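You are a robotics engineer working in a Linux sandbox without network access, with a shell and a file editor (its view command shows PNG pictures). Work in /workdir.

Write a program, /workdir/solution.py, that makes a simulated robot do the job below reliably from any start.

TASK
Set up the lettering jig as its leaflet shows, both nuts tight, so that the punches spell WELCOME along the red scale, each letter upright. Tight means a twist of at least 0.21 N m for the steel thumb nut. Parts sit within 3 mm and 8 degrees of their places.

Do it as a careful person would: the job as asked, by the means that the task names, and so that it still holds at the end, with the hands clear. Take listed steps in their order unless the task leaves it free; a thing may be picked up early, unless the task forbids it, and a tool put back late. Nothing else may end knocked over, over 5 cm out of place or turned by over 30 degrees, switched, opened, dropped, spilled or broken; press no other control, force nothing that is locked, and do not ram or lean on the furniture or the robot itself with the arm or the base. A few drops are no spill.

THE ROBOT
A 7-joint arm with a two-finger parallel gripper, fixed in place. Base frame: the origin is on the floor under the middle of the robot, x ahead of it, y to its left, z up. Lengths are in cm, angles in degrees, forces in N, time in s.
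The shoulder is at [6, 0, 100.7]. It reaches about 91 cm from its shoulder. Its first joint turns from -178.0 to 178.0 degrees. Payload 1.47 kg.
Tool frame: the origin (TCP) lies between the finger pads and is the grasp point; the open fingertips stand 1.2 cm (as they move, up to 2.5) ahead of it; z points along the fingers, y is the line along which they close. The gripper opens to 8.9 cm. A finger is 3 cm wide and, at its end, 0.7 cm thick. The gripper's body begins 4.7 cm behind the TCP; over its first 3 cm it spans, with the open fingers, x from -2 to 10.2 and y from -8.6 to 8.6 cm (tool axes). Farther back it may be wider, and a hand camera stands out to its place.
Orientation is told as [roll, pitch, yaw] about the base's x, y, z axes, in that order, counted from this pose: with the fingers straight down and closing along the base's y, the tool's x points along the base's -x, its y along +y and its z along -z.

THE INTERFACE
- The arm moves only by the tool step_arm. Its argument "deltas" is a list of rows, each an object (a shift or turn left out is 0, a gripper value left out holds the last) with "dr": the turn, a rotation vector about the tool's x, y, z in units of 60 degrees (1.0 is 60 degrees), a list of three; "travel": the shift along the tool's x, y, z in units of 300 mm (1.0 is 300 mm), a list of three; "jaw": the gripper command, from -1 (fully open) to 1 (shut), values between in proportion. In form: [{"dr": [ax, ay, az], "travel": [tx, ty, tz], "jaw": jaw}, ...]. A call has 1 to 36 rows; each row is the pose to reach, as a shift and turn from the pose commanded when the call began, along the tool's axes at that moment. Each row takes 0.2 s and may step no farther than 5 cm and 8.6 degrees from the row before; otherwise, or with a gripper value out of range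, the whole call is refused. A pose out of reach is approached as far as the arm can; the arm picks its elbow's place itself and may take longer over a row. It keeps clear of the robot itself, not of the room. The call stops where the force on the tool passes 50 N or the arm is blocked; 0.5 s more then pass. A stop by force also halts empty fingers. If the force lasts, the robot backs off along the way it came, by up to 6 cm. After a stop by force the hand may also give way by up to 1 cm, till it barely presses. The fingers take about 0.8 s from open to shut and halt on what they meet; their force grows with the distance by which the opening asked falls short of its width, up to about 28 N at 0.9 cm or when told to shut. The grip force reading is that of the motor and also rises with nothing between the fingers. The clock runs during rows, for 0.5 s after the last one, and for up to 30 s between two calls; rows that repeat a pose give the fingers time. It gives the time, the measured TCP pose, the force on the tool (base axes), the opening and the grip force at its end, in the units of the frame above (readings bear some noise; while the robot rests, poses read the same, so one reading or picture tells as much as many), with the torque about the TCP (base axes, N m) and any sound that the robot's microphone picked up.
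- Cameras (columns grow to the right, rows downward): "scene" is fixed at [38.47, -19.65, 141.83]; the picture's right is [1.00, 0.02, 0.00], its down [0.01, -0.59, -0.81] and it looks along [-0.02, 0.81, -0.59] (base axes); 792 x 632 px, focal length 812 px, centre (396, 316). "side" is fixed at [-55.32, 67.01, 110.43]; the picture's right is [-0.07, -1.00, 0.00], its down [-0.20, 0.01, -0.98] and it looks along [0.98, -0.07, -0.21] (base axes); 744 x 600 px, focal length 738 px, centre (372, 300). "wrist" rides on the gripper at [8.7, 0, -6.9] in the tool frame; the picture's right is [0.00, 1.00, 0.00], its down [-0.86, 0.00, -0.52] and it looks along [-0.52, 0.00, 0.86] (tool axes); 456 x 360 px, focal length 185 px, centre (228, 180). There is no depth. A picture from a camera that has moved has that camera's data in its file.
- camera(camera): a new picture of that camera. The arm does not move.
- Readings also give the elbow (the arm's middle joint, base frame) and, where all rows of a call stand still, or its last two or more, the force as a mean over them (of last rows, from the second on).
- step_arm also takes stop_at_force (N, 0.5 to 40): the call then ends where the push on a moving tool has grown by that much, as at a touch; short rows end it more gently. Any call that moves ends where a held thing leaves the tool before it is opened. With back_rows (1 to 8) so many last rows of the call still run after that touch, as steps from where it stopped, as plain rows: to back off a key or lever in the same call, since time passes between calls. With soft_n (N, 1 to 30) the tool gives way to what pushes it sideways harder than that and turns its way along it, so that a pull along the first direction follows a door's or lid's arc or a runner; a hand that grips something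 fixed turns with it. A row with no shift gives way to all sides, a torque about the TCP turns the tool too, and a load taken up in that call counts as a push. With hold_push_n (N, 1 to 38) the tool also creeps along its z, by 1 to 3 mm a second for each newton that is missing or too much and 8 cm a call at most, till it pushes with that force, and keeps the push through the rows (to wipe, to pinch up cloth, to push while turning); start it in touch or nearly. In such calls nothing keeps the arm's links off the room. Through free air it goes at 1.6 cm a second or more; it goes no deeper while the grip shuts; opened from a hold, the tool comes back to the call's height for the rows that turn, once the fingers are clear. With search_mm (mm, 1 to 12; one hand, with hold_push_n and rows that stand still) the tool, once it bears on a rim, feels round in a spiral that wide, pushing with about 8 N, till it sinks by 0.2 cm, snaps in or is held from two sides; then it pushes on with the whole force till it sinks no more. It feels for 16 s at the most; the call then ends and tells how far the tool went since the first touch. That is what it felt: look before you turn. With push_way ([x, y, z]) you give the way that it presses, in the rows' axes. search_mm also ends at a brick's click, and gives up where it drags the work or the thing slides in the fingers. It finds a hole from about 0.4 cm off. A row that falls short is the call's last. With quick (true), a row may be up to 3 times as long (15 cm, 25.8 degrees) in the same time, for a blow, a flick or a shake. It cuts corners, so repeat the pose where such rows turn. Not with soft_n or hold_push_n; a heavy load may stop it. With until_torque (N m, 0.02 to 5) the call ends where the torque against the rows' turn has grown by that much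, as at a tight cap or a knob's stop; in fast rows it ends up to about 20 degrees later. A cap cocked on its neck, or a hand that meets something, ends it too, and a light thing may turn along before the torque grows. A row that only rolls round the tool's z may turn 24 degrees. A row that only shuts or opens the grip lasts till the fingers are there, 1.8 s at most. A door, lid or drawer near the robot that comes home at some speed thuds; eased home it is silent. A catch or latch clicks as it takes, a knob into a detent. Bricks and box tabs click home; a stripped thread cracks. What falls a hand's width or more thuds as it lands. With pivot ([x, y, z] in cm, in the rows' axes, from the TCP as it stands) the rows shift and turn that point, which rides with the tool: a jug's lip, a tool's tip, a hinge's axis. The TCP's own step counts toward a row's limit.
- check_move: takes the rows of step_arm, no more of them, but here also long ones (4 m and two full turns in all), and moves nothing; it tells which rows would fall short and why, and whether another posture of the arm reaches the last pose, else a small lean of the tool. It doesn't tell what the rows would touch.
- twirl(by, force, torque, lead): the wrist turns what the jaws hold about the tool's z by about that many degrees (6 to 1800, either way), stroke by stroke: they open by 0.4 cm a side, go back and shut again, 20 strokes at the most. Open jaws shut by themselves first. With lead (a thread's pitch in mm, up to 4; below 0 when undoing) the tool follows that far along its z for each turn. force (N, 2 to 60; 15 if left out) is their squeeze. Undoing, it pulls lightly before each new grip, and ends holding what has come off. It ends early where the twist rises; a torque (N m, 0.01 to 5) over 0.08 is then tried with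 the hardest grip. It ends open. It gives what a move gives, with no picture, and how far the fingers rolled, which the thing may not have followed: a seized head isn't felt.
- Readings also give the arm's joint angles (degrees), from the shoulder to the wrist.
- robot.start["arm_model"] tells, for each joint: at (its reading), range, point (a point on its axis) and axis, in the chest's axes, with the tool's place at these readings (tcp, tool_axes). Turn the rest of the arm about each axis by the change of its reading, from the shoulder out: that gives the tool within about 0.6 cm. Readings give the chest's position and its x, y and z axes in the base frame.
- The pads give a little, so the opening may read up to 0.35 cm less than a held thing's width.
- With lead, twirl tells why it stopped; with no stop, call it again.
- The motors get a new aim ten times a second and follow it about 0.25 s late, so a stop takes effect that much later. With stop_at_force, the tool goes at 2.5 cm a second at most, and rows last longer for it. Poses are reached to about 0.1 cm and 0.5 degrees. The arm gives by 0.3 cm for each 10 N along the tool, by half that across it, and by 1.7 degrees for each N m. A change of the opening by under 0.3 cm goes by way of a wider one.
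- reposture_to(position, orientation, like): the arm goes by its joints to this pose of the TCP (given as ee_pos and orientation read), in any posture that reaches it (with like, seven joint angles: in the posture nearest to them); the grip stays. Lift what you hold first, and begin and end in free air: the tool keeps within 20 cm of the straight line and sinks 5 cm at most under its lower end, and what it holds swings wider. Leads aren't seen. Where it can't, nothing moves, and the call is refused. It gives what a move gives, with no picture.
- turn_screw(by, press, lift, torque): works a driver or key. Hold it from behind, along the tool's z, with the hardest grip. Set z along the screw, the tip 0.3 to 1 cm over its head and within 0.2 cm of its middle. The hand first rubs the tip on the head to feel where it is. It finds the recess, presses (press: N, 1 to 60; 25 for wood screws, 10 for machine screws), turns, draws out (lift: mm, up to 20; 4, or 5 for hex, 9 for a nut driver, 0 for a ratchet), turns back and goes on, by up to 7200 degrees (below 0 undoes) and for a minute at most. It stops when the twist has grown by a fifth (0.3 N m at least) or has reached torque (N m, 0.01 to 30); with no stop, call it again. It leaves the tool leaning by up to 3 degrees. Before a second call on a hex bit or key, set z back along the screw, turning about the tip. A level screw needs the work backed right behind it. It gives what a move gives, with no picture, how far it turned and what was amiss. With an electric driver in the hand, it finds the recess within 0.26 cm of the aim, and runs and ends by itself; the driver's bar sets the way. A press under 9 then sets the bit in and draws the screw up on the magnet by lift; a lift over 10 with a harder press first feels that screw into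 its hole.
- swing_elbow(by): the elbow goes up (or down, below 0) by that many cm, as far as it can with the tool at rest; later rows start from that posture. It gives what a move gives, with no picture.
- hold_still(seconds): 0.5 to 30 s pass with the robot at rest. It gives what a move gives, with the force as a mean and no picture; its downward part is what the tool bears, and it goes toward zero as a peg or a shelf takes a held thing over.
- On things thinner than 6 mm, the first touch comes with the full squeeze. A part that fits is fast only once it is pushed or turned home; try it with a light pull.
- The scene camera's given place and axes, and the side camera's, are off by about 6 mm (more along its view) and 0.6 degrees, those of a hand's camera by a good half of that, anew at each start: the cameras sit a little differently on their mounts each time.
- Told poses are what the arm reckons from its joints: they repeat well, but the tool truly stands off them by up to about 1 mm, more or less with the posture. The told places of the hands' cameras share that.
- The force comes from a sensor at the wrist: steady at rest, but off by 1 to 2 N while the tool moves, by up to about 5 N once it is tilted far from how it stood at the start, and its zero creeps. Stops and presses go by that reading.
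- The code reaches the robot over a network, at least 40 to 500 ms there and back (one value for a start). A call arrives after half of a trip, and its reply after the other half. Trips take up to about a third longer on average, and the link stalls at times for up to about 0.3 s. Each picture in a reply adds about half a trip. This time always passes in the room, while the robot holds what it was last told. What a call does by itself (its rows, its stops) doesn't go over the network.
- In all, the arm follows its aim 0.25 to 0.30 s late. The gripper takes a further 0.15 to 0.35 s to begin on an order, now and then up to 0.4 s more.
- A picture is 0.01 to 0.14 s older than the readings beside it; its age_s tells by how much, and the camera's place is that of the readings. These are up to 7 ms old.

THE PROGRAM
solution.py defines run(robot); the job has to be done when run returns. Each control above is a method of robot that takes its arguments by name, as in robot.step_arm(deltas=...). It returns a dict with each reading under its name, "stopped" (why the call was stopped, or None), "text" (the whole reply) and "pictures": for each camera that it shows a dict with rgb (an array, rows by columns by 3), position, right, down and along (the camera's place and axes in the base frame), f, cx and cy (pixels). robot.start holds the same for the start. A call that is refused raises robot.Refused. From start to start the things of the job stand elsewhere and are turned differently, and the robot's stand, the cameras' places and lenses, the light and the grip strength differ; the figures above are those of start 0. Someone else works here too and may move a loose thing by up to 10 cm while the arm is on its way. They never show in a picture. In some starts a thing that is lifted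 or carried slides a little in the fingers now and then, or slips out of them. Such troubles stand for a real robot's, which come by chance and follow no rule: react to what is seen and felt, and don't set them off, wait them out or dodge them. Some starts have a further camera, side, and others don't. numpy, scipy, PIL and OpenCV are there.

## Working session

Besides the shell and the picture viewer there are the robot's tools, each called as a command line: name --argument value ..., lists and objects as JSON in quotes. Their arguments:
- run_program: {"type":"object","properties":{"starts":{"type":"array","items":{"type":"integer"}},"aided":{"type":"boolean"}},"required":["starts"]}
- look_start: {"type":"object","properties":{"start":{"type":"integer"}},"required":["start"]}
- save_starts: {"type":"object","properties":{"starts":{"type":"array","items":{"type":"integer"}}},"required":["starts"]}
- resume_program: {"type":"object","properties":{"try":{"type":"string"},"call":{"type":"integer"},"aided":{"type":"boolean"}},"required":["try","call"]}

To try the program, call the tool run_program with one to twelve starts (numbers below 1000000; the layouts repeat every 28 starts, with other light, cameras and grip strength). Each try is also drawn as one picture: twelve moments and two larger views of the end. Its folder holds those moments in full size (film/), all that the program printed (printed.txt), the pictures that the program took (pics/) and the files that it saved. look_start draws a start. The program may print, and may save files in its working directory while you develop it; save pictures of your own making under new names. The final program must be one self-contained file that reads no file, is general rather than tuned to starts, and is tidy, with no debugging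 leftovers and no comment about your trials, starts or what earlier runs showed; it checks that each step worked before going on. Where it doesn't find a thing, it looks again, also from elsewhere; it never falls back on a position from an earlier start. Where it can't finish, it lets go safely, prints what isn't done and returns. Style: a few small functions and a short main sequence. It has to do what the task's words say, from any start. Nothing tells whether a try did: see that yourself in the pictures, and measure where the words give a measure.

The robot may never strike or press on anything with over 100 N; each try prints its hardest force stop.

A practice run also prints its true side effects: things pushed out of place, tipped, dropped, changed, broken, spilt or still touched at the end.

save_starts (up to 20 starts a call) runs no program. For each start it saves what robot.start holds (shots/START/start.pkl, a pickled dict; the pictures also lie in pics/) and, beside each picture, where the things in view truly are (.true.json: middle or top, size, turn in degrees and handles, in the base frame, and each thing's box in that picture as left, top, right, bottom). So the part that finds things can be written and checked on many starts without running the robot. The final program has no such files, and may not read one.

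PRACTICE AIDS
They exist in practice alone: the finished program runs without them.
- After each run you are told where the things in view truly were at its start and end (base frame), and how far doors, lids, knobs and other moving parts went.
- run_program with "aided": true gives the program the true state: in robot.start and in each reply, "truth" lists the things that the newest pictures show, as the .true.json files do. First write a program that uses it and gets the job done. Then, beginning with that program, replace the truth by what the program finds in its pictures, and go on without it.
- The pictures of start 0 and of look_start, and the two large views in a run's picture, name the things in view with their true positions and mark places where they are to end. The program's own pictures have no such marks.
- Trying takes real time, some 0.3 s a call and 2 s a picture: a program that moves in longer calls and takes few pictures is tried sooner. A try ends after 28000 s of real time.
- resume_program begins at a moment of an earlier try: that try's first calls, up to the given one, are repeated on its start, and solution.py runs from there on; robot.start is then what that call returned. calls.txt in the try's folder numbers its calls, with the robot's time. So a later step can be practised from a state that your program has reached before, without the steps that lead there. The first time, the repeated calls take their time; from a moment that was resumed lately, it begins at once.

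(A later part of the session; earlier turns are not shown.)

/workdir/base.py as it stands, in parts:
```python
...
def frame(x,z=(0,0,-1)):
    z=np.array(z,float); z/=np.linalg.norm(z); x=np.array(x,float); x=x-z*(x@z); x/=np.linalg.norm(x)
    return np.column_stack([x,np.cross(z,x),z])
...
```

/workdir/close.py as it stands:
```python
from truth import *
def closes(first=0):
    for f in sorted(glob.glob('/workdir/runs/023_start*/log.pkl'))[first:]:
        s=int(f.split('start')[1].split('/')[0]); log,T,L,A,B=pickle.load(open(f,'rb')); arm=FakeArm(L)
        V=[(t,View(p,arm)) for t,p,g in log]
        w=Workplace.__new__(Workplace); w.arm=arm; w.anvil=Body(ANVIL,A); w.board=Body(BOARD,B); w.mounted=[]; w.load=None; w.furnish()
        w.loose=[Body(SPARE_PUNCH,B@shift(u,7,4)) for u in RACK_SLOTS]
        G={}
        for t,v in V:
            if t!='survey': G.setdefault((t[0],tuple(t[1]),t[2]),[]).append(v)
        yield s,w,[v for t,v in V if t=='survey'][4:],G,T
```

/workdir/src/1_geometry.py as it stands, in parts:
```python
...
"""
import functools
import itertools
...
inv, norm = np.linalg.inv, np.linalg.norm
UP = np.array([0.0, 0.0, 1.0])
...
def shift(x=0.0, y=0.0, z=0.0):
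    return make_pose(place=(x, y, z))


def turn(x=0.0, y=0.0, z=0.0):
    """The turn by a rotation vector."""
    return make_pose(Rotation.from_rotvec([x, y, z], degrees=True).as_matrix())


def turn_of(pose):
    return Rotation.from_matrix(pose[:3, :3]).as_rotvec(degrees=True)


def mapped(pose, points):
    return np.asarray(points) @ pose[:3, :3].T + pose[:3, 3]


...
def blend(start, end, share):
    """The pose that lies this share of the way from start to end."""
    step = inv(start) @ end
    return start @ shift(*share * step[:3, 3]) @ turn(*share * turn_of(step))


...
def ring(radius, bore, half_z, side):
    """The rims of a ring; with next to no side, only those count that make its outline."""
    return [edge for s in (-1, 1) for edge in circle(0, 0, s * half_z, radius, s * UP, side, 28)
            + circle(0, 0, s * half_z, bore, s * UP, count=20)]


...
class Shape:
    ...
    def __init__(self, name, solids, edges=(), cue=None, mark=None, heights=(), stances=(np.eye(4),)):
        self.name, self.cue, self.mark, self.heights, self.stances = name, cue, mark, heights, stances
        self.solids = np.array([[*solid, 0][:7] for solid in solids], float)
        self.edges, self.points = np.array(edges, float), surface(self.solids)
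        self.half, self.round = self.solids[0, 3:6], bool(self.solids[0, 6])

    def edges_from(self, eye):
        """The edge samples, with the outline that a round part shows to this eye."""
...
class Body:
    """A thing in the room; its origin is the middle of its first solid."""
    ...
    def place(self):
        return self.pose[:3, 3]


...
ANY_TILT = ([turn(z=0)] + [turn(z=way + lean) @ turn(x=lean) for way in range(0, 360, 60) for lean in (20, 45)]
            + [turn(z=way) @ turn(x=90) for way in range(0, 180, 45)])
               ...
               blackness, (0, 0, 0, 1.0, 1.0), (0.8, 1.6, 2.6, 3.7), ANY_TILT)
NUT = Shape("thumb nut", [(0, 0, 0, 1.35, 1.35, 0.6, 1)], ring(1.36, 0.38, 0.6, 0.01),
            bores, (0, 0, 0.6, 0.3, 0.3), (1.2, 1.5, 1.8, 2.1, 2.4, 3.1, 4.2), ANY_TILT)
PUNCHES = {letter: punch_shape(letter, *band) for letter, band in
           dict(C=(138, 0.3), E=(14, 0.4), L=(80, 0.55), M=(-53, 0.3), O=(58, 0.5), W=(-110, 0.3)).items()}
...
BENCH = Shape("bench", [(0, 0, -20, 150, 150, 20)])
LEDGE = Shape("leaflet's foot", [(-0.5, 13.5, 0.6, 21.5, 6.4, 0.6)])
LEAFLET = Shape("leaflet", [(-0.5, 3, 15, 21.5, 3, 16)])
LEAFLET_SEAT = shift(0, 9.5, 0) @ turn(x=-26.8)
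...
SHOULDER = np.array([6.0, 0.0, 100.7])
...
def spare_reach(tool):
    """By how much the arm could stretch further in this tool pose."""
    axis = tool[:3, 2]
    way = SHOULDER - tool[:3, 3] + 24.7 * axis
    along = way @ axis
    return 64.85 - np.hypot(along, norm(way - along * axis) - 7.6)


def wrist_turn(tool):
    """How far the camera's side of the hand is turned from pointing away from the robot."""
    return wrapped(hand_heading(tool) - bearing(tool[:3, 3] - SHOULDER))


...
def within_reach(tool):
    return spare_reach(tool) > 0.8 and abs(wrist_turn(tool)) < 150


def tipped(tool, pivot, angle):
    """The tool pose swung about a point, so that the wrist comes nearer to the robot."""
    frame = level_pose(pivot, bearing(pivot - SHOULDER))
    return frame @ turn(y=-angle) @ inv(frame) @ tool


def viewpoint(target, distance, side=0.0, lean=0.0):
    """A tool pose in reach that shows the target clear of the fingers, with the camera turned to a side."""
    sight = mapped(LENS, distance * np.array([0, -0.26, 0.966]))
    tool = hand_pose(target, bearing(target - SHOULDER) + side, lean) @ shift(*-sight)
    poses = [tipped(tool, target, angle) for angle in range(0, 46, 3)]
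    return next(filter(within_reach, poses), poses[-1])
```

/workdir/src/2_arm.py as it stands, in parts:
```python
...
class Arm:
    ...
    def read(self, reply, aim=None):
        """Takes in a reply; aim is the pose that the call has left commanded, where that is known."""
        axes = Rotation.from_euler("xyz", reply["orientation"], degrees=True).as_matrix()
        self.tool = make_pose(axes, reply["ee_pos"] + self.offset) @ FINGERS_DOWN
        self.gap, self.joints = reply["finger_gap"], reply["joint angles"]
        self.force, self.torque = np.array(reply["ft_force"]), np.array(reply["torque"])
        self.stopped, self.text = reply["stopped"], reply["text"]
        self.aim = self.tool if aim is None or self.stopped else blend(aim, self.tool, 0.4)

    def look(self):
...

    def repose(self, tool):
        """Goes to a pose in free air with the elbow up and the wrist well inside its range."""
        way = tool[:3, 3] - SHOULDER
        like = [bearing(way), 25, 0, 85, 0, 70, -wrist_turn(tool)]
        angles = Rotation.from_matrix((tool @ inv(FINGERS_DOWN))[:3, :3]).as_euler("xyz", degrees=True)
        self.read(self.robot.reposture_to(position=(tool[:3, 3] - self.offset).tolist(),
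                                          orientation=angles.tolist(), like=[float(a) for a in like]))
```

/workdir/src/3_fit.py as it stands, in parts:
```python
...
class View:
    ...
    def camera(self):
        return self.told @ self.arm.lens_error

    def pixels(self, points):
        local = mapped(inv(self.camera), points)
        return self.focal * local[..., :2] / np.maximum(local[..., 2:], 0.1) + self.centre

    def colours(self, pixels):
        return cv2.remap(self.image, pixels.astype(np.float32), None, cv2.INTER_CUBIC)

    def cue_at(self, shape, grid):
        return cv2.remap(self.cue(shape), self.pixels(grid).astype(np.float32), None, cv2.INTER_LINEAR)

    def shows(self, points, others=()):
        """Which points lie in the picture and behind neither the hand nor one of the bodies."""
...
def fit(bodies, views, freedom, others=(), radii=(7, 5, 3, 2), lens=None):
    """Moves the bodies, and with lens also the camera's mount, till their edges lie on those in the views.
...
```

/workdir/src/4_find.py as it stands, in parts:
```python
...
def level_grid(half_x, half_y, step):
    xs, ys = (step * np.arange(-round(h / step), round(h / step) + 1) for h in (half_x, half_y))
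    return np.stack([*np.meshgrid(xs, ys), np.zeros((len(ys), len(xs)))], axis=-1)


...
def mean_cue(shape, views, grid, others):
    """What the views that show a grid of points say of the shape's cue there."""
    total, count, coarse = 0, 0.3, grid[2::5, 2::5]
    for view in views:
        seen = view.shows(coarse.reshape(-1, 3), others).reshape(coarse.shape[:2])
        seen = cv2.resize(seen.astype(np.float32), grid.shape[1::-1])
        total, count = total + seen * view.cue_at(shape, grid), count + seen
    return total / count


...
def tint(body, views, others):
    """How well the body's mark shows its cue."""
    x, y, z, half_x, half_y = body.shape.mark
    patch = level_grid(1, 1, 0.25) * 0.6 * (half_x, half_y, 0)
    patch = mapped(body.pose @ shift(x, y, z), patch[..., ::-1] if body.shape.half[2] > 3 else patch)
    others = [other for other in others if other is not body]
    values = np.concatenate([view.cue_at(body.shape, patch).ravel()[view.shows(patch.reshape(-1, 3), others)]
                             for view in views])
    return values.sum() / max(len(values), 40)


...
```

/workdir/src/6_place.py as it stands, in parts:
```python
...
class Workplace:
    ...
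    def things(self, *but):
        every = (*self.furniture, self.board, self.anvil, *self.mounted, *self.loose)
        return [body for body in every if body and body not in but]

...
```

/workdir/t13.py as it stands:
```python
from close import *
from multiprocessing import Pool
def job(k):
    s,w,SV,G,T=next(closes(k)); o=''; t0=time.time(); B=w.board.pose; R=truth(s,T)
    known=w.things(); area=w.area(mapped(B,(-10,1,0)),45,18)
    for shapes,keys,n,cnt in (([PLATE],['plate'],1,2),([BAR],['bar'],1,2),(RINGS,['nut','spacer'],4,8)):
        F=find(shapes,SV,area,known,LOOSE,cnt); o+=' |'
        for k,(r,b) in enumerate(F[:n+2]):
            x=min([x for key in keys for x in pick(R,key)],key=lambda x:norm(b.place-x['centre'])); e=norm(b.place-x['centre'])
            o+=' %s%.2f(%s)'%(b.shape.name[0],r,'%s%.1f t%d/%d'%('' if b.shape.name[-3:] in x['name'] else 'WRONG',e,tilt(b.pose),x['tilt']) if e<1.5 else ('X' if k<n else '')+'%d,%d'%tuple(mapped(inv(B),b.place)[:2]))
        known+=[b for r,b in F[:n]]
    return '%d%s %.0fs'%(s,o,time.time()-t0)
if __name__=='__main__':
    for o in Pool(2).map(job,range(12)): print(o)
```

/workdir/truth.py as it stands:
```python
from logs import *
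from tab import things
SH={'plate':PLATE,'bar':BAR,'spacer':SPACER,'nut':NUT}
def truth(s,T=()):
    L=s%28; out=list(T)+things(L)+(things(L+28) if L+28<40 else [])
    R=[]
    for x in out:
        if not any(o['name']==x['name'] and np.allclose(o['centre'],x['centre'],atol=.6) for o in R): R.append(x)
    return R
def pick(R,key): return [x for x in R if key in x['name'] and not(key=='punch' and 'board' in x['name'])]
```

```bash
cd /workdir; python3 - <<'EOF'
s=open('src/1_geometry.py').read()
s=s.replace("ring(1.36, 0.38, 0.6, 0.01)","ring(1.38, 0.38, 0.62, 0.01)")
s=s.replace("(1.2, 1.5, 1.8, 2.1, 2.4, 3.1, 4.2), ANY_TILT","(1.2, 1.5, 1.8, 2.1, 2.4, 3.1, 3.5, 4.4, 6.3), ANY_TILT")
s=s.replace("[(-0.5, 13.5, 0.6, 21.5, 6.4, 0.6)]","[(-0.5, 13.5, 0.4, 21.5, 6.1, 0.5)]")
s=s.replace("[(-0.5, 3, 15, 21.5, 3, 16)]","[(-0.5, 2.5, 15, 22, 3.2, 16)]")
s=s.replace('''        self.half, self.round = self.solids[0, 3:6], bool(self.solids[0, 6])
''','''        self.half, self.round = self.solids[0, 3:6], bool(self.solids[0, 6])
        self.letter = name[-1] if name.startswith("punch ") and len(name) == 7 else None
''')
s=s.replace("return spare_reach(tool) > 0.8 and","return 0.8 < spare_reach(tool) < 40 and")
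s=s.replace('''    poses = [tipped(tool, target, angle) for angle in range(0, 46, 3)]
    return next(filter(within_reach, poses), poses[-1])''','''    poses = (tipped(tool, target, angle) for angle in sorted(range(-45, 46, 3), key=abs))
    return next(filter(within_reach, poses), tool)''')
s=s.replace('''def wrist_turn(tool):''','''def radius(place):
    return norm((place - SHOULDER)[:2])


def wrist_turn(tool):''')
s=s.replace("import functools","import collections\nimport functools")
open('src/1_geometry.py','w').write(s)

s=open('src/2_arm.py').read()
s=s.replace('''        self.aim = self.tool if aim is None or self.stopped else blend(aim, self.tool, 0.4)
''','''        if aim is not None and (norm((aim - self.tool)[:3, 3]) > 0.9 or norm(turn_of(inv(aim) @ self.tool)) > 4):
            self.stopped = self.stopped or "it fell short of its aim"
        self.aim = self.tool if aim is None or self.stopped else blend(aim, self.tool, 0.4)
''')
s=s.replace('''    def repose(''','''    def search(self, millimetres):
        """Presses down lightly and feels round for a hole."""
        self.read(self.robot.step_arm(deltas=[{}] * 3, hold_push_n=6, search_mm=millimetres,
                                      push_way=(-UP @ self.aim[:3, :3]).tolist()))

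    def repose(''')
open('src/2_arm.py','w').write(s)

s=open('src/4_find.py').read()
s=s.replace('''    total, count, coarse = 0, 0.3, grid[2::5, 2::5]
    for view in views:
        seen = view.shows(coarse.reshape(-1, 3), others).reshape(coarse.shape[:2])
        seen = cv2.resize(seen.astype(np.float32), grid.shape[1::-1])
        total, count = total + seen * view.cue_at(shape, grid), count + seen
    return total / count
''','''    total, weights, coarse = 0, 0.3, grid[2::5, 2::5]
    nearest = min(view.camera[2, 3] for view in views) - grid[0, 0, 2]
    for view in views:
        weight = np.minimum(1, 1.3 * nearest / norm(coarse - view.camera[:3, 3], axis=2)) ** 3
        weight *= view.shows(coarse.reshape(-1, 3), others).reshape(weight.shape)
        weight = cv2.resize(weight, grid.shape[1::-1])
        total, weights = total + weight * view.cue_at(shape, grid), weights + weight
    return total / weights
''')
s=s.replace('''    patch = level_grid(1, 1, 0.25) * 0.6 * (half_x, half_y, 0)
    patch = mapped(body.pose @ shift(x, y, z), patch[..., ::-1] if body.shape.half[2] > 3 else patch)
''','''    patch = level_grid(1, 1, 0.25) * 0.6 * (half_x, half_y, 0)
    if body.shape.half[2] > body.shape.half[0]:
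        patch = patch[..., ::-1] * (1, 1, 0.7) - 0.9 * UP
    patch = mapped(body.pose @ shift(x, y, z), patch)
''')
s+='''

def read_letter(punch, views):
    """How well the punch's head shows its letter, underlined and upright, for each quarter turn of its frame."""
    glyph = np.zeros((200, 200), np.uint8)
    cv2.putText(glyph, punch.shape.letter, (30, 160), cv2.FONT_HERSHEY_SIMPLEX, 5, 255, 18)
    x, y, width, height = cv2.boundingRect(glyph)
    half = min(round(9 * width / height), 11)
    sample = np.ones((27, 25), np.float32)
    sample[3:21, 12 - half:13 + half] -= cv2.resize(glyph[y:y + height, x:x + width], (2 * half + 1, 18),
                                                    interpolation=cv2.INTER_AREA) / 255
    sample[24:26, 4:21] = 0
    sample = cv2.GaussianBlur(sample, (0, 0), 1.3)
    scores = np.zeros(4)
    for quarter, view in itertools.product(range(4), views):
        head = mapped(punch.pose @ turn(z=90 * quarter) @ shift(z=3.6), level_grid(0.62, 0.64, 0.04)[::-1])
        scores[quarter] += cv2.matchTemplate(view.colours(view.pixels(head)).mean(2), sample, cv2.TM_CCOEFF_NORMED).max()
    return scores / len(views)
'''
open('src/4_find.py','w').write(s)
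EOF
cat > t14.py <<'EOF'
from close import *
LET='ACEELMNOW'
for s,w,SV,G,T in closes():
    o=''
    fit(w.loose,SV,(.1,.1,.05,1,1,1),w.things(),(3,2))
    for p,l in zip(w.loose,LET):
        ts={k:tint(Body(sh,p.pose),SV,w.things(p)) for k,sh in PUNCHES.items()}
        t=ts.pop(l,0); o+=' %s%.2f/%.2f'%(l,t,max(ts.values()))
        if l in PUNCHES:
            vs=sorted([v for v in SV if v.shows(p.place[None]+(0,0,3.6))[0]],key=lambda v:norm(v.camera[:3,3]-p.place))[:2]
            r=read_letter(Body(PUNCHES[l],p.pose),vs); o+='(%d %d)'%(100*r[0],100*r[1:].max())
    print(s,o)
EOF
python3 t14.py; python3 t13.py | cut -c1-200 | grep -E "^(54|57|60)"
```

```text
46  A0.00/0.00 C0.85/0.00(78 48) E0.77/0.00(81 37) E0.82/0.00(83 38) L0.52/0.05(88 24) M0.68/0.01(76 43) N0.00/0.01 O0.57/0.17(68 59) W0.90/0.00(82 50)
47  A0.00/0.01 C0.79/0.00(84 49) E0.84/0.00(86 32) E0.88/0.00(83 31) L0.49/0.06(92 25) M0.69/0.00(81 50) N0.00/0.00 O0.60/0.11(68 60) W0.94/0.00(84 54)
48  A0.00/0.01 C0.57/0.00(81 48) E0.76/0.00(86 30) E0.91/0.00(85 29) L0.82/0.04(91 17) M0.85/0.00(83 49) N0.00/0.00 O0.82/0.24(71 55) W0.85/0.00(85 52)
49  A0.00/0.00 C0.51/0.00(82 52) E0.82/0.00(86 35) E0.82/0.00(85 29) L0.80/0.04(92 20) M0.75/0.00(78 44) N0.00/0.01 O0.88/0.22(72 59) W0.54/0.00(84 49)
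50  A0.00/0.00 C0.58/0.00(81 48) E0.80/0.00(84 35) E0.90/0.00(85 31) L0.71/0.04(90 21) M0.76/0.01(80 49) N0.00/0.01 O0.92/0.14(74 57) W0.90/0.00(85 51)
51  A0.00/0.01 C0.84/0.00(83 53) E0.91/0.00(85 38) E0.84/0.00(83 34) L0.87/0.05(90 21) M0.87/0.00(78 47) N0.00/0.01 O0.84/0.27(69 58) W0.86/0.00(84 47)
52  A0.00/0.01 C0.71/0.00(82 50) E0.88/0.00(83 43) E0.91/0.00(83 37) L0.72/0.07(91 21) M0.76/0.00(79 43) N0.00/0.01 O0.93/0.15(69 58) W0.83/0.00(83 49)
53  A0.00/0.00 C0.71/0.00(71 39) E0.80/0.00(82 33) E0.79/0.00(84 31) L0.70/0.09(90 16) M0.70/0.01(82 51) N0.00/0.01 O0.77/0.15(70 58) W0.71/0.00(74 54)
54  A0.00/0.01 C0.76/0.00(82 51) E0.85/0.00(86 37) E0.79/0.00(83 32) L0.75/0.08(91 20) M0.76/0.00(82 54) N0.00/0.01 O0.73/0.25(71 59) W0.70/0.01(86 51)
55  A0.00/0.00 C0.65/0.00(82 50) E0.83/0.00(85 37) E0.77/0.00(87 32) L0.74/0.04(91 20) M0.80/0.01(79 46) N0.00/0.00 O0.83/0.22(71 58) W0.82/0.00(85 49)
57  A0.00/0.01 C0.82/0.00(83 52) E0.78/0.00(83 40) E0.76/0.00(85 41) L0.81/0.06(91 21) M0.73/0.00(80 49) N0.00/0.01 O0.81/0.29(72 64) W0.64/0.00(85 50)
60  A0.00/0.01 C0.80/0.00(80 50) E0.89/0.00(86 38) E0.81/0.00(86 34) L0.82/0.05(91 20) M0.80/0.00(78 44) N0.00/0.01 O0.93/0.17(69 58) W0.90/0.00(86 50)
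54 | d0.86(0.3 t2/0) | g0.98(0.2 t0/0) | s0.97(0.2 t1/0) s0.88(0.2 t1/0) t0.74(0.3 t1/0) t0.55(0.2 t37/45) 8s
57 | d0.82(0.2 t3/0) | g0.97(0.1 t0/0) | s0.97(0.2 t0/0) s0.90(0.2 t34/35) t0.78(0.2 t41/43) t0.75(0.2 t1/0) 8s
60 | d0.85(0.3 t2/0) | g0.94(0.3 t0/0) | s0.96(0.3 t1/0) s0.88(0.3 t0/0) t0.83(0.4 t4/0) t0.58(0.3 t34/45) s0.31(17,1) 8s
```

```bash
cd /workdir && ls && wc -l src/*.py && cat src/1_geometry.py
```

```text
__pycache__
base.py
body.py
body_insert.py
close.py
dev.py
geo.py
lib.py
logs.py
mk.sh
mont.py
pics
ref.pkl
runs
shots
solution.py
src
start0
t1.py
t10.py
t11.py
t12.py
t13.py
t14.py
t2.py
t3.py
t4.py
t5.py
t6.py
t7.py
t8.py
t9.py
tab.py
truth.py
  328 src/1_geometry.py
   71 src/2_arm.py
  124 src/3_fit.py
  111 src/4_find.py
   12 src/5_plan.py
  103 src/6_place.py
  749 total
"""Sets up the lettering jig: plate, spacers, guide bar, thumb nuts, then the punches of WELCOME.

Lengths are in cm, angles in degrees, forces in N. A pose is a 4 x 4 matrix in the base frame.
Every part is found by fitting its edges to pictures of the wrist camera, is measured again in
the fingers, and is set down under force watch.
"""
import collections
import functools
import itertools

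import cv2
import numpy as np
from scipy.spatial.transform import Rotation

inv, norm = np.linalg.inv, np.linalg.norm
UP = np.array([0.0, 0.0, 1.0])


class Trouble(Exception):
    """A step did not work out."""


# ---------------------------------------------------------------- poses

def make_pose(axes=np.eye(3), place=(0, 0, 0)):
    pose = np.eye(4)
    pose[:3, :3], pose[:3, 3] = axes, place
    return pose


def shift(x=0.0, y=0.0, z=0.0):
    return make_pose(place=(x, y, z))


def turn(x=0.0, y=0.0, z=0.0):
    """The turn by a rotation vector."""
    return make_pose(Rotation.from_rotvec([x, y, z], degrees=True).as_matrix())


def turn_of(pose):
    return Rotation.from_matrix(pose[:3, :3]).as_rotvec(degrees=True)


def mapped(pose, points):
    return np.asarray(points) @ pose[:3, :3].T + pose[:3, 3]


def wrapped(angle):
    return (angle + 180) % 360 - 180


def bearing(vector):
    return np.degrees(np.arctan2(vector[1], vector[0]))


def heading(pose):
    return bearing(pose[:3, 0])


def tilt(pose):
    return np.degrees(np.arccos(np.clip(pose[2, 2], -1, 1)))


def level_pose(place, yaw):
    return shift(*place) @ turn(z=yaw)


def blend(start, end, share):
    """The pose that lies this share of the way from start to end."""
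    step = inv(start) @ end
    return start @ shift(*share * step[:3, 3]) @ turn(*share * turn_of(step))


# ---------------------------------------------------------------- shapes
# An edge sample is a point, its tangent and the normals of its two faces, scaled by their widths.
# A solid is a middle, three half sizes and a flag that makes it a cylinder about z.

def line(start, end, face_a, face_b, spacing=0.6):
    start, end = np.array(start, float), np.array(end, float)
    length = norm(end - start)
    shares = np.linspace(0, 1, max(2, round(length / spacing)) + 2)[1:-1]
    return [[*(start + s * (end - start)), *(end - start) / length, *face_a, *face_b] for s in shares]


def rectangle(x, y, z, half_x, half_y, face=UP, side=0.0):
    """The outline of a level face, with side faces of that height, or of a marking on it."""
    edges = []
    for sign in (-1, 1):
        faces = [(0, sign * side, 0), (sign * side, 0, 0)] if side else [9 * face] * 2
        edges += line((x - half_x, y + sign * half_y, z), (x + half_x, y + sign * half_y, z), 9 * face, faces[0])
        edges += line((x + sign * half_x, y - half_y, z), (x + sign * half_x, y + half_y, z), 9 * face, faces[1])
    return edges


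def circle(x, y, z, radius, face=UP, side=0.0, count=16):
    edges = []
    for angle in np.linspace(0, 2 * np.pi, count, endpoint=False):
        out = np.array([np.cos(angle), np.sin(angle), 0])
        edges.append([*(radius * out + (x, y, z)), *np.cross(UP, out), *9 * face, *(side * out if side else 9 * face)])
    return edges


def block(x, y, z, half_x, half_y, half_z):
    return (rectangle(x, y, z + half_z, half_x, half_y, UP, 2 * half_z)
            + rectangle(x, y, z - half_z, half_x, half_y, -UP, 2 * half_z))


def ring(radius, bore, half_z, side):
    """The rims of a ring; with next to no side, only those count that make its outline."""
    return [edge for s in (-1, 1) for edge in circle(0, 0, s * half_z, radius, s * UP, side, 28)
            + circle(0, 0, s * half_z, bore, s * UP, count=20)]


def surface(solids):
    """Points on the faces of the solids."""
    points = []
    for *middle, half_x, half_y, half_z, is_round in solids:
        half = np.array([half_x, half_y, half_z])
        axes = [np.linspace(-h, h, int(2 * h / max(0.6, half.min() / 2)) + 2) for h in half]
        grid = np.stack(np.meshgrid(*axes), axis=-1).reshape(-1, 3)
        grid = grid[(np.abs(grid) == half).any(1)]
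        if is_round:
            grid[:, :2] /= np.maximum(norm(grid[:, :2], axis=1, keepdims=True) / half_x, 1)
        points.append(grid + middle)
    return np.vstack(points)


def coloured(hue, strength, tolerance=14):
    """A cue: how much each pixel of a view has this hue."""
    return lambda view: (np.exp(-(wrapped(view.hue - hue) / tolerance) ** 2)
                         * np.minimum(view.strength / strength, 1) ** 2)


def blackness(view):
    return np.clip(4 - 5 * view.brightness, 0, 1) * np.exp(-(view.strength / 0.12) ** 2)


def bores(view):
    """A cue: small dark spots on grey ground."""
    disc = cv2.getStructuringElement(cv2.MORPH_ELLIPSE, (17, 17))
    ground = cv2.morphologyEx(view.brightness, cv2.MORPH_CLOSE, disc)
    colour = cv2.morphologyEx(view.strength, cv2.MORPH_OPEN, disc)
    return np.clip(3.5 * (1 - view.brightness / ground), 0, 1) * np.exp(-(colour / 0.09) ** 2)


class Shape:
    """A kind of thing. Its mark is a patch (middle and half sizes) that stands out in its cue, at one of
    the heights over the bench; its stances are the ways in which it may lie."""

    def __init__(self, name, solids, edges=(), cue=None, mark=None, heights=(), stances=(np.eye(4),)):
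        self.name, self.cue, self.mark, self.heights, self.stances = name, cue, mark, heights, stances
        self.solids = np.array([[*solid, 0][:7] for solid in solids], float)
        self.edges, self.points = np.array(edges, float), surface(self.solids)
        self.half, self.round = self.solids[0, 3:6], bool(self.solids[0, 6])
        self.letter = name[-1] if name.startswith("punch ") and len(name) == 7 else None

    def edges_from(self, eye):
        """The edge samples, with the outline that a round part shows to this eye."""
        if not self.round:
            return self.edges
        toward = eye * (1, 1, 0) / (norm(eye[:2]) + 1e-9)
        outline = [self.edges]
        for sign in (-1, 1) if norm(eye[:2]) > 0.3 * norm(eye) else ():
            out = self.half[0] * (sign * np.cross(UP, toward) + toward * self.half[0] / norm(eye[:2]))
            outline.append(line(out - self.half[2] * UP, out + self.half[2] * UP, 9 * toward, 9 * toward, 0.3))
        return np.vstack(outline)


class Body:
    """A thing in the room; its origin is the middle of its first solid."""

    def __init__(self, shape, pose):
        self.shape, self.pose = shape, pose

    @property
    def place(self):
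        return self.pose[:3, 3]


def punch_shape(letter, hue, strength):
    edges = block(0, 0, 0, 0.6, 0.6, 3.6)
    for side in range(4):
        x, y = mapped(turn(z=90 * side), 0.6 * np.eye(3)[:2])
        edges += line(x + y - 3.6 * UP, x + y + 3.6 * UP, 2 * x, 2 * y, 0.35)
        edges += line(x - y + 0.4 * UP, x + y + 0.4 * UP, 9 * x, 9 * x, 0.2)
    return Shape(f"punch {letter}", [(0, 0, 0, 0.6, 0.6, 3.6)], edges, coloured(hue, strength),
                 (0, 0, 1.9, 1.4, 0.5), (0.7, 1.6, 2.6, 5.5, 6.3),
                 [turn(y=90), turn(y=-90), turn(z=0), turn(z=30), turn(z=60)])


STUDS = (-9.4, 9.4)
STUD_TOP = 5.72
SLOTS = 2.0 * np.arange(-3, 4)
RACK_SLOTS = 4.4 * np.arange(-4, 5)
RACK_LINE = 7.0
EITHER_WAY = [turn(z=0), turn(z=180)]
ANY_TILT = ([turn(z=0)] + [turn(z=way + lean) @ turn(x=lean) for way in range(0, 360, 60) for lean in (20, 45)]
            + [turn(z=way) @ turn(x=90) for way in range(0, 180, 45)])

ANVIL = Shape("anvil", [(0, 0, 0, 11.3, 3.95, 0.9)] + [(x, 0, 3.35, 0.4, 0.4, 2.45, 1) for x in STUDS],
              block(0, 0, 0, 11.29, 3.94, 0.9) + rectangle(0, -3.12, 0.9, 7.22, 0.79),
              coloured(6, 0.3, 20), (0, -3.12, 0.9, 7.2, 0.75), range(-6, 11, 2), EITHER_WAY)
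BOARD = Shape("punch board",
              [(0, 0, 0, 21, 9.5, 0.4), (0, RACK_LINE, 1.5, 19.5, 1.8, 1.1)]
              + [(x, -3.4, 0.9, 0.4, 5.5, 0.5) for x in (-14, -2)]
              + [(x, 0, 0.9, 0.3, 0.3, 0.5, 1) for x in (13.5, 18.5)],
              block(0, 0, 0, 21, 9.5, 0.4) + rectangle(0, RACK_LINE, 2.6, 19.5, 1.8, UP, 2.2),
              coloured(56, 0.2, 25), (0, 0, 0.4, 21, 9.5), (0.8,), EITHER_WAY)
PLATE = Shape("door plate", [(0, 0, 0, 10.8, 1.8, 0.15)],
              block(0, 0, 0, 10.8, 1.8, 0.15) + [e for x in STUDS for e in circle(x, 0, 0.15, 0.46)],
              coloured(76, 0.3), (0, 0, 0.15, 10.8, 1.8), (0.3, 1.2, 2.1, 3.5), [turn(x=x) for x in (0, -15, 15)])
BAR = Shape("guide bar", [(0, 0, 0, 10.8, 1.6, 0.8)],
            block(0, 0, 0, 10.8, 1.6, 0.8) + [e for x in SLOTS for e in rectangle(x, 0, 0.8, 0.63, 0.63)]
            + [e for x in STUDS for e in rectangle(x, 0, 0.8, 0.455, 0.455)],
            coloured(213, 0.15, 25), (0, 0, 0, 10.8, 1.6), (0.8, 1.7, 2.6, 4), [turn(x=x) for x in (0, -20, 20)])
SPACER = Shape("spacer", [(0, 0, 0, 1.1, 1.1, 0.7, 1)], ring(1.1, 0.44, 0.7, 1.4),
               blackness, (0, 0, 0, 1.0, 1.0), (0.8, 1.6, 2.6, 3.7), ANY_TILT)
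NUT = Shape("thumb nut", [(0, 0, 0, 1.35, 1.35, 0.6, 1)], ring(1.38, 0.38, 0.62, 0.01),
            bores, (0, 0, 0.6, 0.3, 0.3), (1.2, 1.5, 1.8, 2.1, 2.4, 3.1, 3.5, 4.4, 6.3), ANY_TILT)
PUNCHES = {letter: punch_shape(letter, *band) for letter, band in
           dict(C=(138, 0.3), E=(14, 0.4), L=(80, 0.55), M=(-53, 0.3), O=(58, 0.5), W=(-110, 0.3)).items()}
RINGS = [SPACER, NUT]
SPARE_PUNCH = punch_shape("left in the rack", 0, 1)
BENCH = Shape("bench", [(0, 0, -20, 150, 150, 20)])
LEDGE = Shape("leaflet's foot", [(-0.5, 13.5, 0.4, 21.5, 6.1, 0.5)])
LEAFLET = Shape("leaflet", [(-0.5, 2.5, 15, 22, 3.2, 16)])
LEAFLET_SEAT = shift(0, 9.5, 0) @ turn(x=-26.8)


def crossing(points, way, pose, solids, margin=0.0):
    """Where lines through the points enter and leave the solids, taken as boxes; in multiples of their way."""
    start = mapped(inv(pose), points).T[:, None] - solids.T[:3, :, None]
    way = np.atleast_2d(way @ pose[:3, :3]).T[:, None] + 1e-9
    middle, spread = -start / way, (solids.T[3:6, :, None] + margin) / np.abs(way)
    return (middle - spread).max(0), (middle + spread).min(0)


def hidden(points, eye, pose, solids, margin=0.0):
    """Which points lie behind one of the solids."""
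    enter, leave = crossing(points, eye - points, pose, solids, margin)
    return ((enter < leave) & (enter < 1) & (leave > 0.25 / norm(eye - points, axis=1))).any(0)


def inside(point, body, margin):
    enter, leave = crossing(point[None], UP, body.pose, body.shape.solids, margin)
    return ((enter < 0) & (leave > 0)).any()


def sinkage(points, bodies, margin=0.0, way=UP):
    """How far each point has to go that way to be beyond all the bodies, grown by the margin."""
    depths = np.full(len(points), -99.0)
    for body in bodies:
        enter, leave = crossing(points, way, body.pose, body.shape.solids, margin)
        depths = np.maximum(depths, np.where(enter < leave, leave, -99).max(0))
    return depths


# ---------------------------------------------------------------- the robot's build

SHOULDER = np.array([6.0, 0.0, 100.7])
FINGERS_DOWN = turn(y=180)
WIDEST = 8.88
LENS = shift(8.685, 0, -6.97) @ turn(y=-31.15) @ turn(z=90)


def tip_length(gap):
    """How far the fingertips stand ahead of the tool point."""
    return np.interp(gap, [0, 1.1, 2.2, 3.3, 4.4, 6.7, WIDEST], [2.45, 2.52, 2.53, 2.5, 2.4, 1.98, 1.24])


def hand_solids(gap):
    """Boxes round the fingers, their links, the gripper's body and the camera, in the tool frame."""
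    tip = tip_length(gap)
    solids = [(0, 0, -6.5, 2.1, 3.8, 1.8, 0), (-1.5, 0, -16, 6, 5.3, 8, 0), (9, 0, -8.6, 1.9, 1.9, 2.3, 0)]
    for half_x, inner, outer, start, end in ((1.53, 0, 0.7, 0, 5.5), (1.0, 0.7, 1.35, 0.85, 5.5),
                                             (1.9, 0.25, 2.6, 3.7, 7), (1.9, 1, 4.15, 5, 10)):
        solids += [(0, side * (gap + inner + outer) / 2, tip - (start + end) / 2,
                    half_x, (outer - inner) / 2, (end - start) / 2, 0) for side in (-1, 1)]
    return np.array(solids)


@functools.cache
def hand_points(gap):
    return surface(hand_solids(gap))


def spare_reach(tool):
    """By how much the arm could stretch further in this tool pose."""
    axis = tool[:3, 2]
    way = SHOULDER - tool[:3, 3] + 24.7 * axis
    along = way @ axis
    return 64.85 - np.hypot(along, norm(way - along * axis) - 7.6)


def radius(place):
    return norm((place - SHOULDER)[:2])


def wrist_turn(tool):
    """How far the camera's side of the hand is turned from pointing away from the robot."""
    return wrapped(hand_heading(tool) - bearing(tool[:3, 3] - SHOULDER))


def hand_heading(tool):
    return bearing(tool[:3, 1]) + 90


def hand_pose(place, yaw, lean=0.0):
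    """Fingers down with the camera toward yaw; a lean swings the fingertips that way."""
    return level_pose(place, yaw) @ turn(x=180) @ turn(y=lean)


def within_reach(tool):
    return 0.8 < spare_reach(tool) < 40 and abs(wrist_turn(tool)) < 150


def tipped(tool, pivot, angle):
    """The tool pose swung about a point, so that the wrist comes nearer to the robot."""
    frame = level_pose(pivot, bearing(pivot - SHOULDER))
    return frame @ turn(y=-angle) @ inv(frame) @ tool


def viewpoint(target, distance, side=0.0, lean=0.0):
    """A tool pose in reach that shows the target clear of the fingers, with the camera turned to a side."""
    sight = mapped(LENS, distance * np.array([0, -0.26, 0.966]))
    tool = hand_pose(target, bearing(target - SHOULDER) + side, lean) @ shift(*-sight)
    poses = (tipped(tool, target, angle) for angle in sorted(range(-45, 46, 3), key=abs))
    return next(filter(within_reach, poses), tool)
```

```bash
cd /workdir && cat src/2_arm.py src/5_plan.py src/6_place.py
```

```text
# ---------------------------------------------------------------- the arm

class Arm:
    """Moves the tool to poses and keeps the latest readings."""

    def __init__(self, robot):
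        self.robot = robot
        self.offset = np.zeros(3)
        self.lens_error, self.casts = np.eye(4), []
        self.read(robot.start)

    def read(self, reply, aim=None):
        """Takes in a reply; aim is the pose that the call has left commanded, where that is known."""
        axes = Rotation.from_euler("xyz", reply["orientation"], degrees=True).as_matrix()
        self.tool = make_pose(axes, reply["ee_pos"] + self.offset) @ FINGERS_DOWN
        self.gap, self.joints = reply["finger_gap"], reply["joint angles"]
        self.force, self.torque = np.array(reply["ft_force"]), np.array(reply["torque"])
        self.stopped, self.text = reply["stopped"], reply["text"]
        if aim is not None and (norm((aim - self.tool)[:3, 3]) > 0.9 or norm(turn_of(inv(aim) @ self.tool)) > 4):
            self.stopped = self.stopped or "it fell short of its aim"
        self.aim = self.tool if aim is None or self.stopped else blend(aim, self.tool, 0.4)

    def look(self):
        """A picture of the wrist camera, whose told place also sharpens the tool's reading."""
        view = View(self.robot.camera(camera="wrist")["pictures"]["wrist"], self)
        self.offset += 0.3 * (view.tool[:3, 3] - self.tool[:3, 3])
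        self.tool = view.tool
        return view

    def follow(self, poses, gap=None, **options):
        """Runs through the poses, a row each."""
        for first in range(0, len(poses), 36):
            steps = [inv(self.aim) @ pose for pose in poses[first:first + 36]]
            rows = [{"travel": (step[:3, 3] / 30).tolist(), "dr": (turn_of(step) / 60).tolist()} for step in steps]
            if gap is not None:
                rows[0]["jaw"] = float(np.clip(1 - 2 * gap / WIDEST, -1, 1))
            self.read(self.robot.step_arm(deltas=rows, **options), self.aim @ steps[-1])
            if self.stopped:
                return False
        return True

    def move(self, *targets, pace=4.0, gap=None, **options):
        """Goes straight from target to target; tells whether it got through without a stop."""
        poses = [self.aim]
        for target in targets:
            step = inv(poses[-1]) @ target
            count = int(max(norm(step[:3, 3]) / pace, norm(turn_of(step)) / 7.5)) + 1
            poses += [blend(poses[-1], target, k / count) for k in range(1, count + 1)]
        return self.follow(poses[1:], gap, **options)

    def feel(self, target, force, pace=0.25):
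        """Goes toward the target till it meets this force; tells whether it met any."""
        return not self.move(target, pace=pace, stop_at_force=force)

    def set_gap(self, gap):
        self.follow([self.aim] * 2, gap)

    def search(self, millimetres):
        """Presses down lightly and feels round for a hole."""
        self.read(self.robot.step_arm(deltas=[{}] * 3, hold_push_n=6, search_mm=millimetres,
                                      push_way=(-UP @ self.aim[:3, :3]).tolist()))

    def repose(self, tool):
        """Goes to a pose in free air with the elbow up and the wrist well inside its range."""
        way = tool[:3, 3] - SHOULDER
        like = [bearing(way), 25, 0, 85, 0, 70, -wrist_turn(tool)]
        angles = Rotation.from_matrix((tool @ inv(FINGERS_DOWN))[:3, :3]).as_euler("xyz", degrees=True)
        self.read(self.robot.reposture_to(position=(tool[:3, 3] - self.offset).tolist(),
                                          orientation=angles.tolist(), like=[float(a) for a in like]))


# ---------------------------------------------------------------- planning

def route(start, end):
    """Tool poses in small steps from start to end, with the wrist turning the way that its range allows."""
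    places = np.array([start[:3, 3], end[:3, 3]])
    yaws = np.array([bearing(pose[:3, 3] - SHOULDER) + wrist_turn(pose) for pose in (start, end)])
    leans = [inv(level_pose(place, yaw)) @ pose for place, yaw, pose in zip(places, yaws, (start, end))]
    angle = np.hypot(yaws[1] - yaws[0], norm(turn_of(inv(leans[0]) @ leans[1])))
    shares = np.linspace(0, 1, int(max(norm(places[1] - places[0]) / 2.5, angle / 7)) + 2)
    return [level_pose((1 - s, s) @ places, (1 - s, s) @ yaws) @ blend(*leans, s) for s in shares]


# ---------------------------------------------------------------- the workplace

ROUND_ABOUT = ((70, -5), (0, 35), (-70, -5))


class Workplace:
    """The arm, what it holds, and what it knows of the things on the bench."""

    def __init__(self, robot):
        self.arm = Arm(robot)
        self.furniture, self.loose, self.mounted = [], [], []
        self.anvil = self.board = self.load = None
        self.level = SHOULDER[2] - 26.5

    def things(self, *but):
        every = (*self.furniture, self.board, self.anvil, *self.mounted, *self.loose)
        return [body for body in every if body and body not in but]

    def area(self, middle, half_x, half_y):
        return level_pose((*middle[:2], self.level), heading(self.anvil.pose) if self.anvil else 0), half_x, half_y

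    def headroom(self, tool, gap):
        """How far the tool has to rise for the hand and its load to pass well over everything."""
        points = hand_points(round(gap, 1))
        if self.load:
            points = np.vstack([points, mapped(self.load.pose, self.load.shape.points)])
        points = mapped(tool, points)
        return max(0, sinkage(points, self.things(), 1.2).max(), self.level + 4 - points[:, 2].min())

    def travel(self, target, gap=None):
        """Goes over whatever stands in the way, to the target or as low over it as is safe."""
        poses = route(self.arm.aim, target)
        lifts = np.pad([self.headroom(pose, max(self.arm.gap, gap or 0)) for pose in poses], 2)
        poses = [shift(z=lifts[k:k + 5].max()) @ pose for k, pose in enumerate(poses)]
        if not self.arm.move(*poses[:1] * 2, *poses[1:], shift(z=lifts[-3]) @ target, gap=gap):
            raise Trouble(f"the arm stopped on its way: {self.arm.stopped}")

    def look_at(self, target, distance, angles):
        """Views of the target for each side and lean of the hand, from as near as there is room."""
        views = []
        for side, lean in sorted(angles, reverse=bool(wrist_turn(self.arm.aim) > 0)):
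            poses = (viewpoint(target, d, side, lean) for d in range(distance, distance + 30, 2))
            pose = next((pose for pose in poses if self.headroom(pose, self.arm.gap) == 0), None)
            if pose is not None:
                self.travel(pose)
                views.append(self.arm.look())
        return views

    def find_anvil(self, scene):
        """Looks over the bench, first where the scene camera points, till it sees the anvil."""
        way = np.array(scene["along"])
        middle = bearing(scene["position"] + way * (self.level - scene["position"][2]) / way[2] - SHOULDER)
        for swing in (0, 40, -40, 80, -80):
            targets = [mapped(level_pose((*SHOULDER[:2], self.level), middle + swing + side), (68, 0, 0))
                       for side in (-12, 12)]
            views = []
            for target in targets:
                self.arm.repose(viewpoint(target, 45, 0, 22))
                views.append(self.arm.look())
            found = find([ANVIL], views, self.area(np.mean(targets, axis=0), 55, 55), (), UPRIGHT, 2)
            if found and found[0][0] > 0.5:
                return found[0][1]
        raise Trouble("the anvil is not to be seen")

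    def find_board(self):
        for side in (1, -1):
            middles = [mapped(self.anvil.pose, (side * u, -3, 0)) for u in (25, 42)]
            views = [view for middle in middles for view in self.look_at(middle, 38, [(0, 22)])]
            found = find([BOARD], views, self.area(middles[1], 45, 35), [], UPRIGHT, 2)
            if found and found[0][0] > 0.5:
                board = found[0][1]
                board.pose = board.pose @ turn(z=180 * (board.pose[:3, 0] @ self.anvil.pose[:3, 0] < 0))
                return board
        raise Trouble("the punch board is not to be seen")

    def furnish(self):
        """Notes the bench, and the room that the leaflet takes up behind the anvil."""
        self.level = self.anvil.place[2] - ANVIL.half[2]
        foot = self.area(self.anvil.place, 0, 0)[0]
        self.furniture = [Body(BENCH, foot), Body(LEDGE, foot), Body(LEAFLET, foot @ LEAFLET_SEAT)]

    def sweep(self):
        """Close views of the bench round the anvil and the board."""
        views = self.look_at(self.anvil.place, 23, ROUND_ABOUT)
        for u, v, side, lean in ((-12, -9, 0, 35), (-10, 10, -50, 0), (2, 11, 0, 15),
                                 (14, 10, 50, 0), (15, -9, 30, 35), (2, -9, -30, 25)):
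            views += self.look_at(mapped(self.board.pose, (u, v, 0)), 22, [(side, lean)])
        return views

    def survey(self, scene):
        """Finds the anvil and the board, and measures by them how the camera sits on the hand."""
        self.anvil = self.find_anvil(scene)
        self.furnish()
        self.board = self.find_board()
        self.loose = [Body(SPARE_PUNCH, self.board.pose @ shift(u, RACK_LINE, 4)) for u in RACK_SLOTS]
        views, both = self.sweep(), [self.anvil, self.board]
        fit(both, views, UPRIGHT, both, (12, 9, 7))
        if fit(both, views, UPRIGHT, both, (7, 5, 3, 2, 2), lens=(0.4, 0.4, 0.6, 0.5, 0.5, 0.5)).min() < 0.45:
            raise Trouble("the anvil and the board could not be measured")
        self.furnish()
        return views
```

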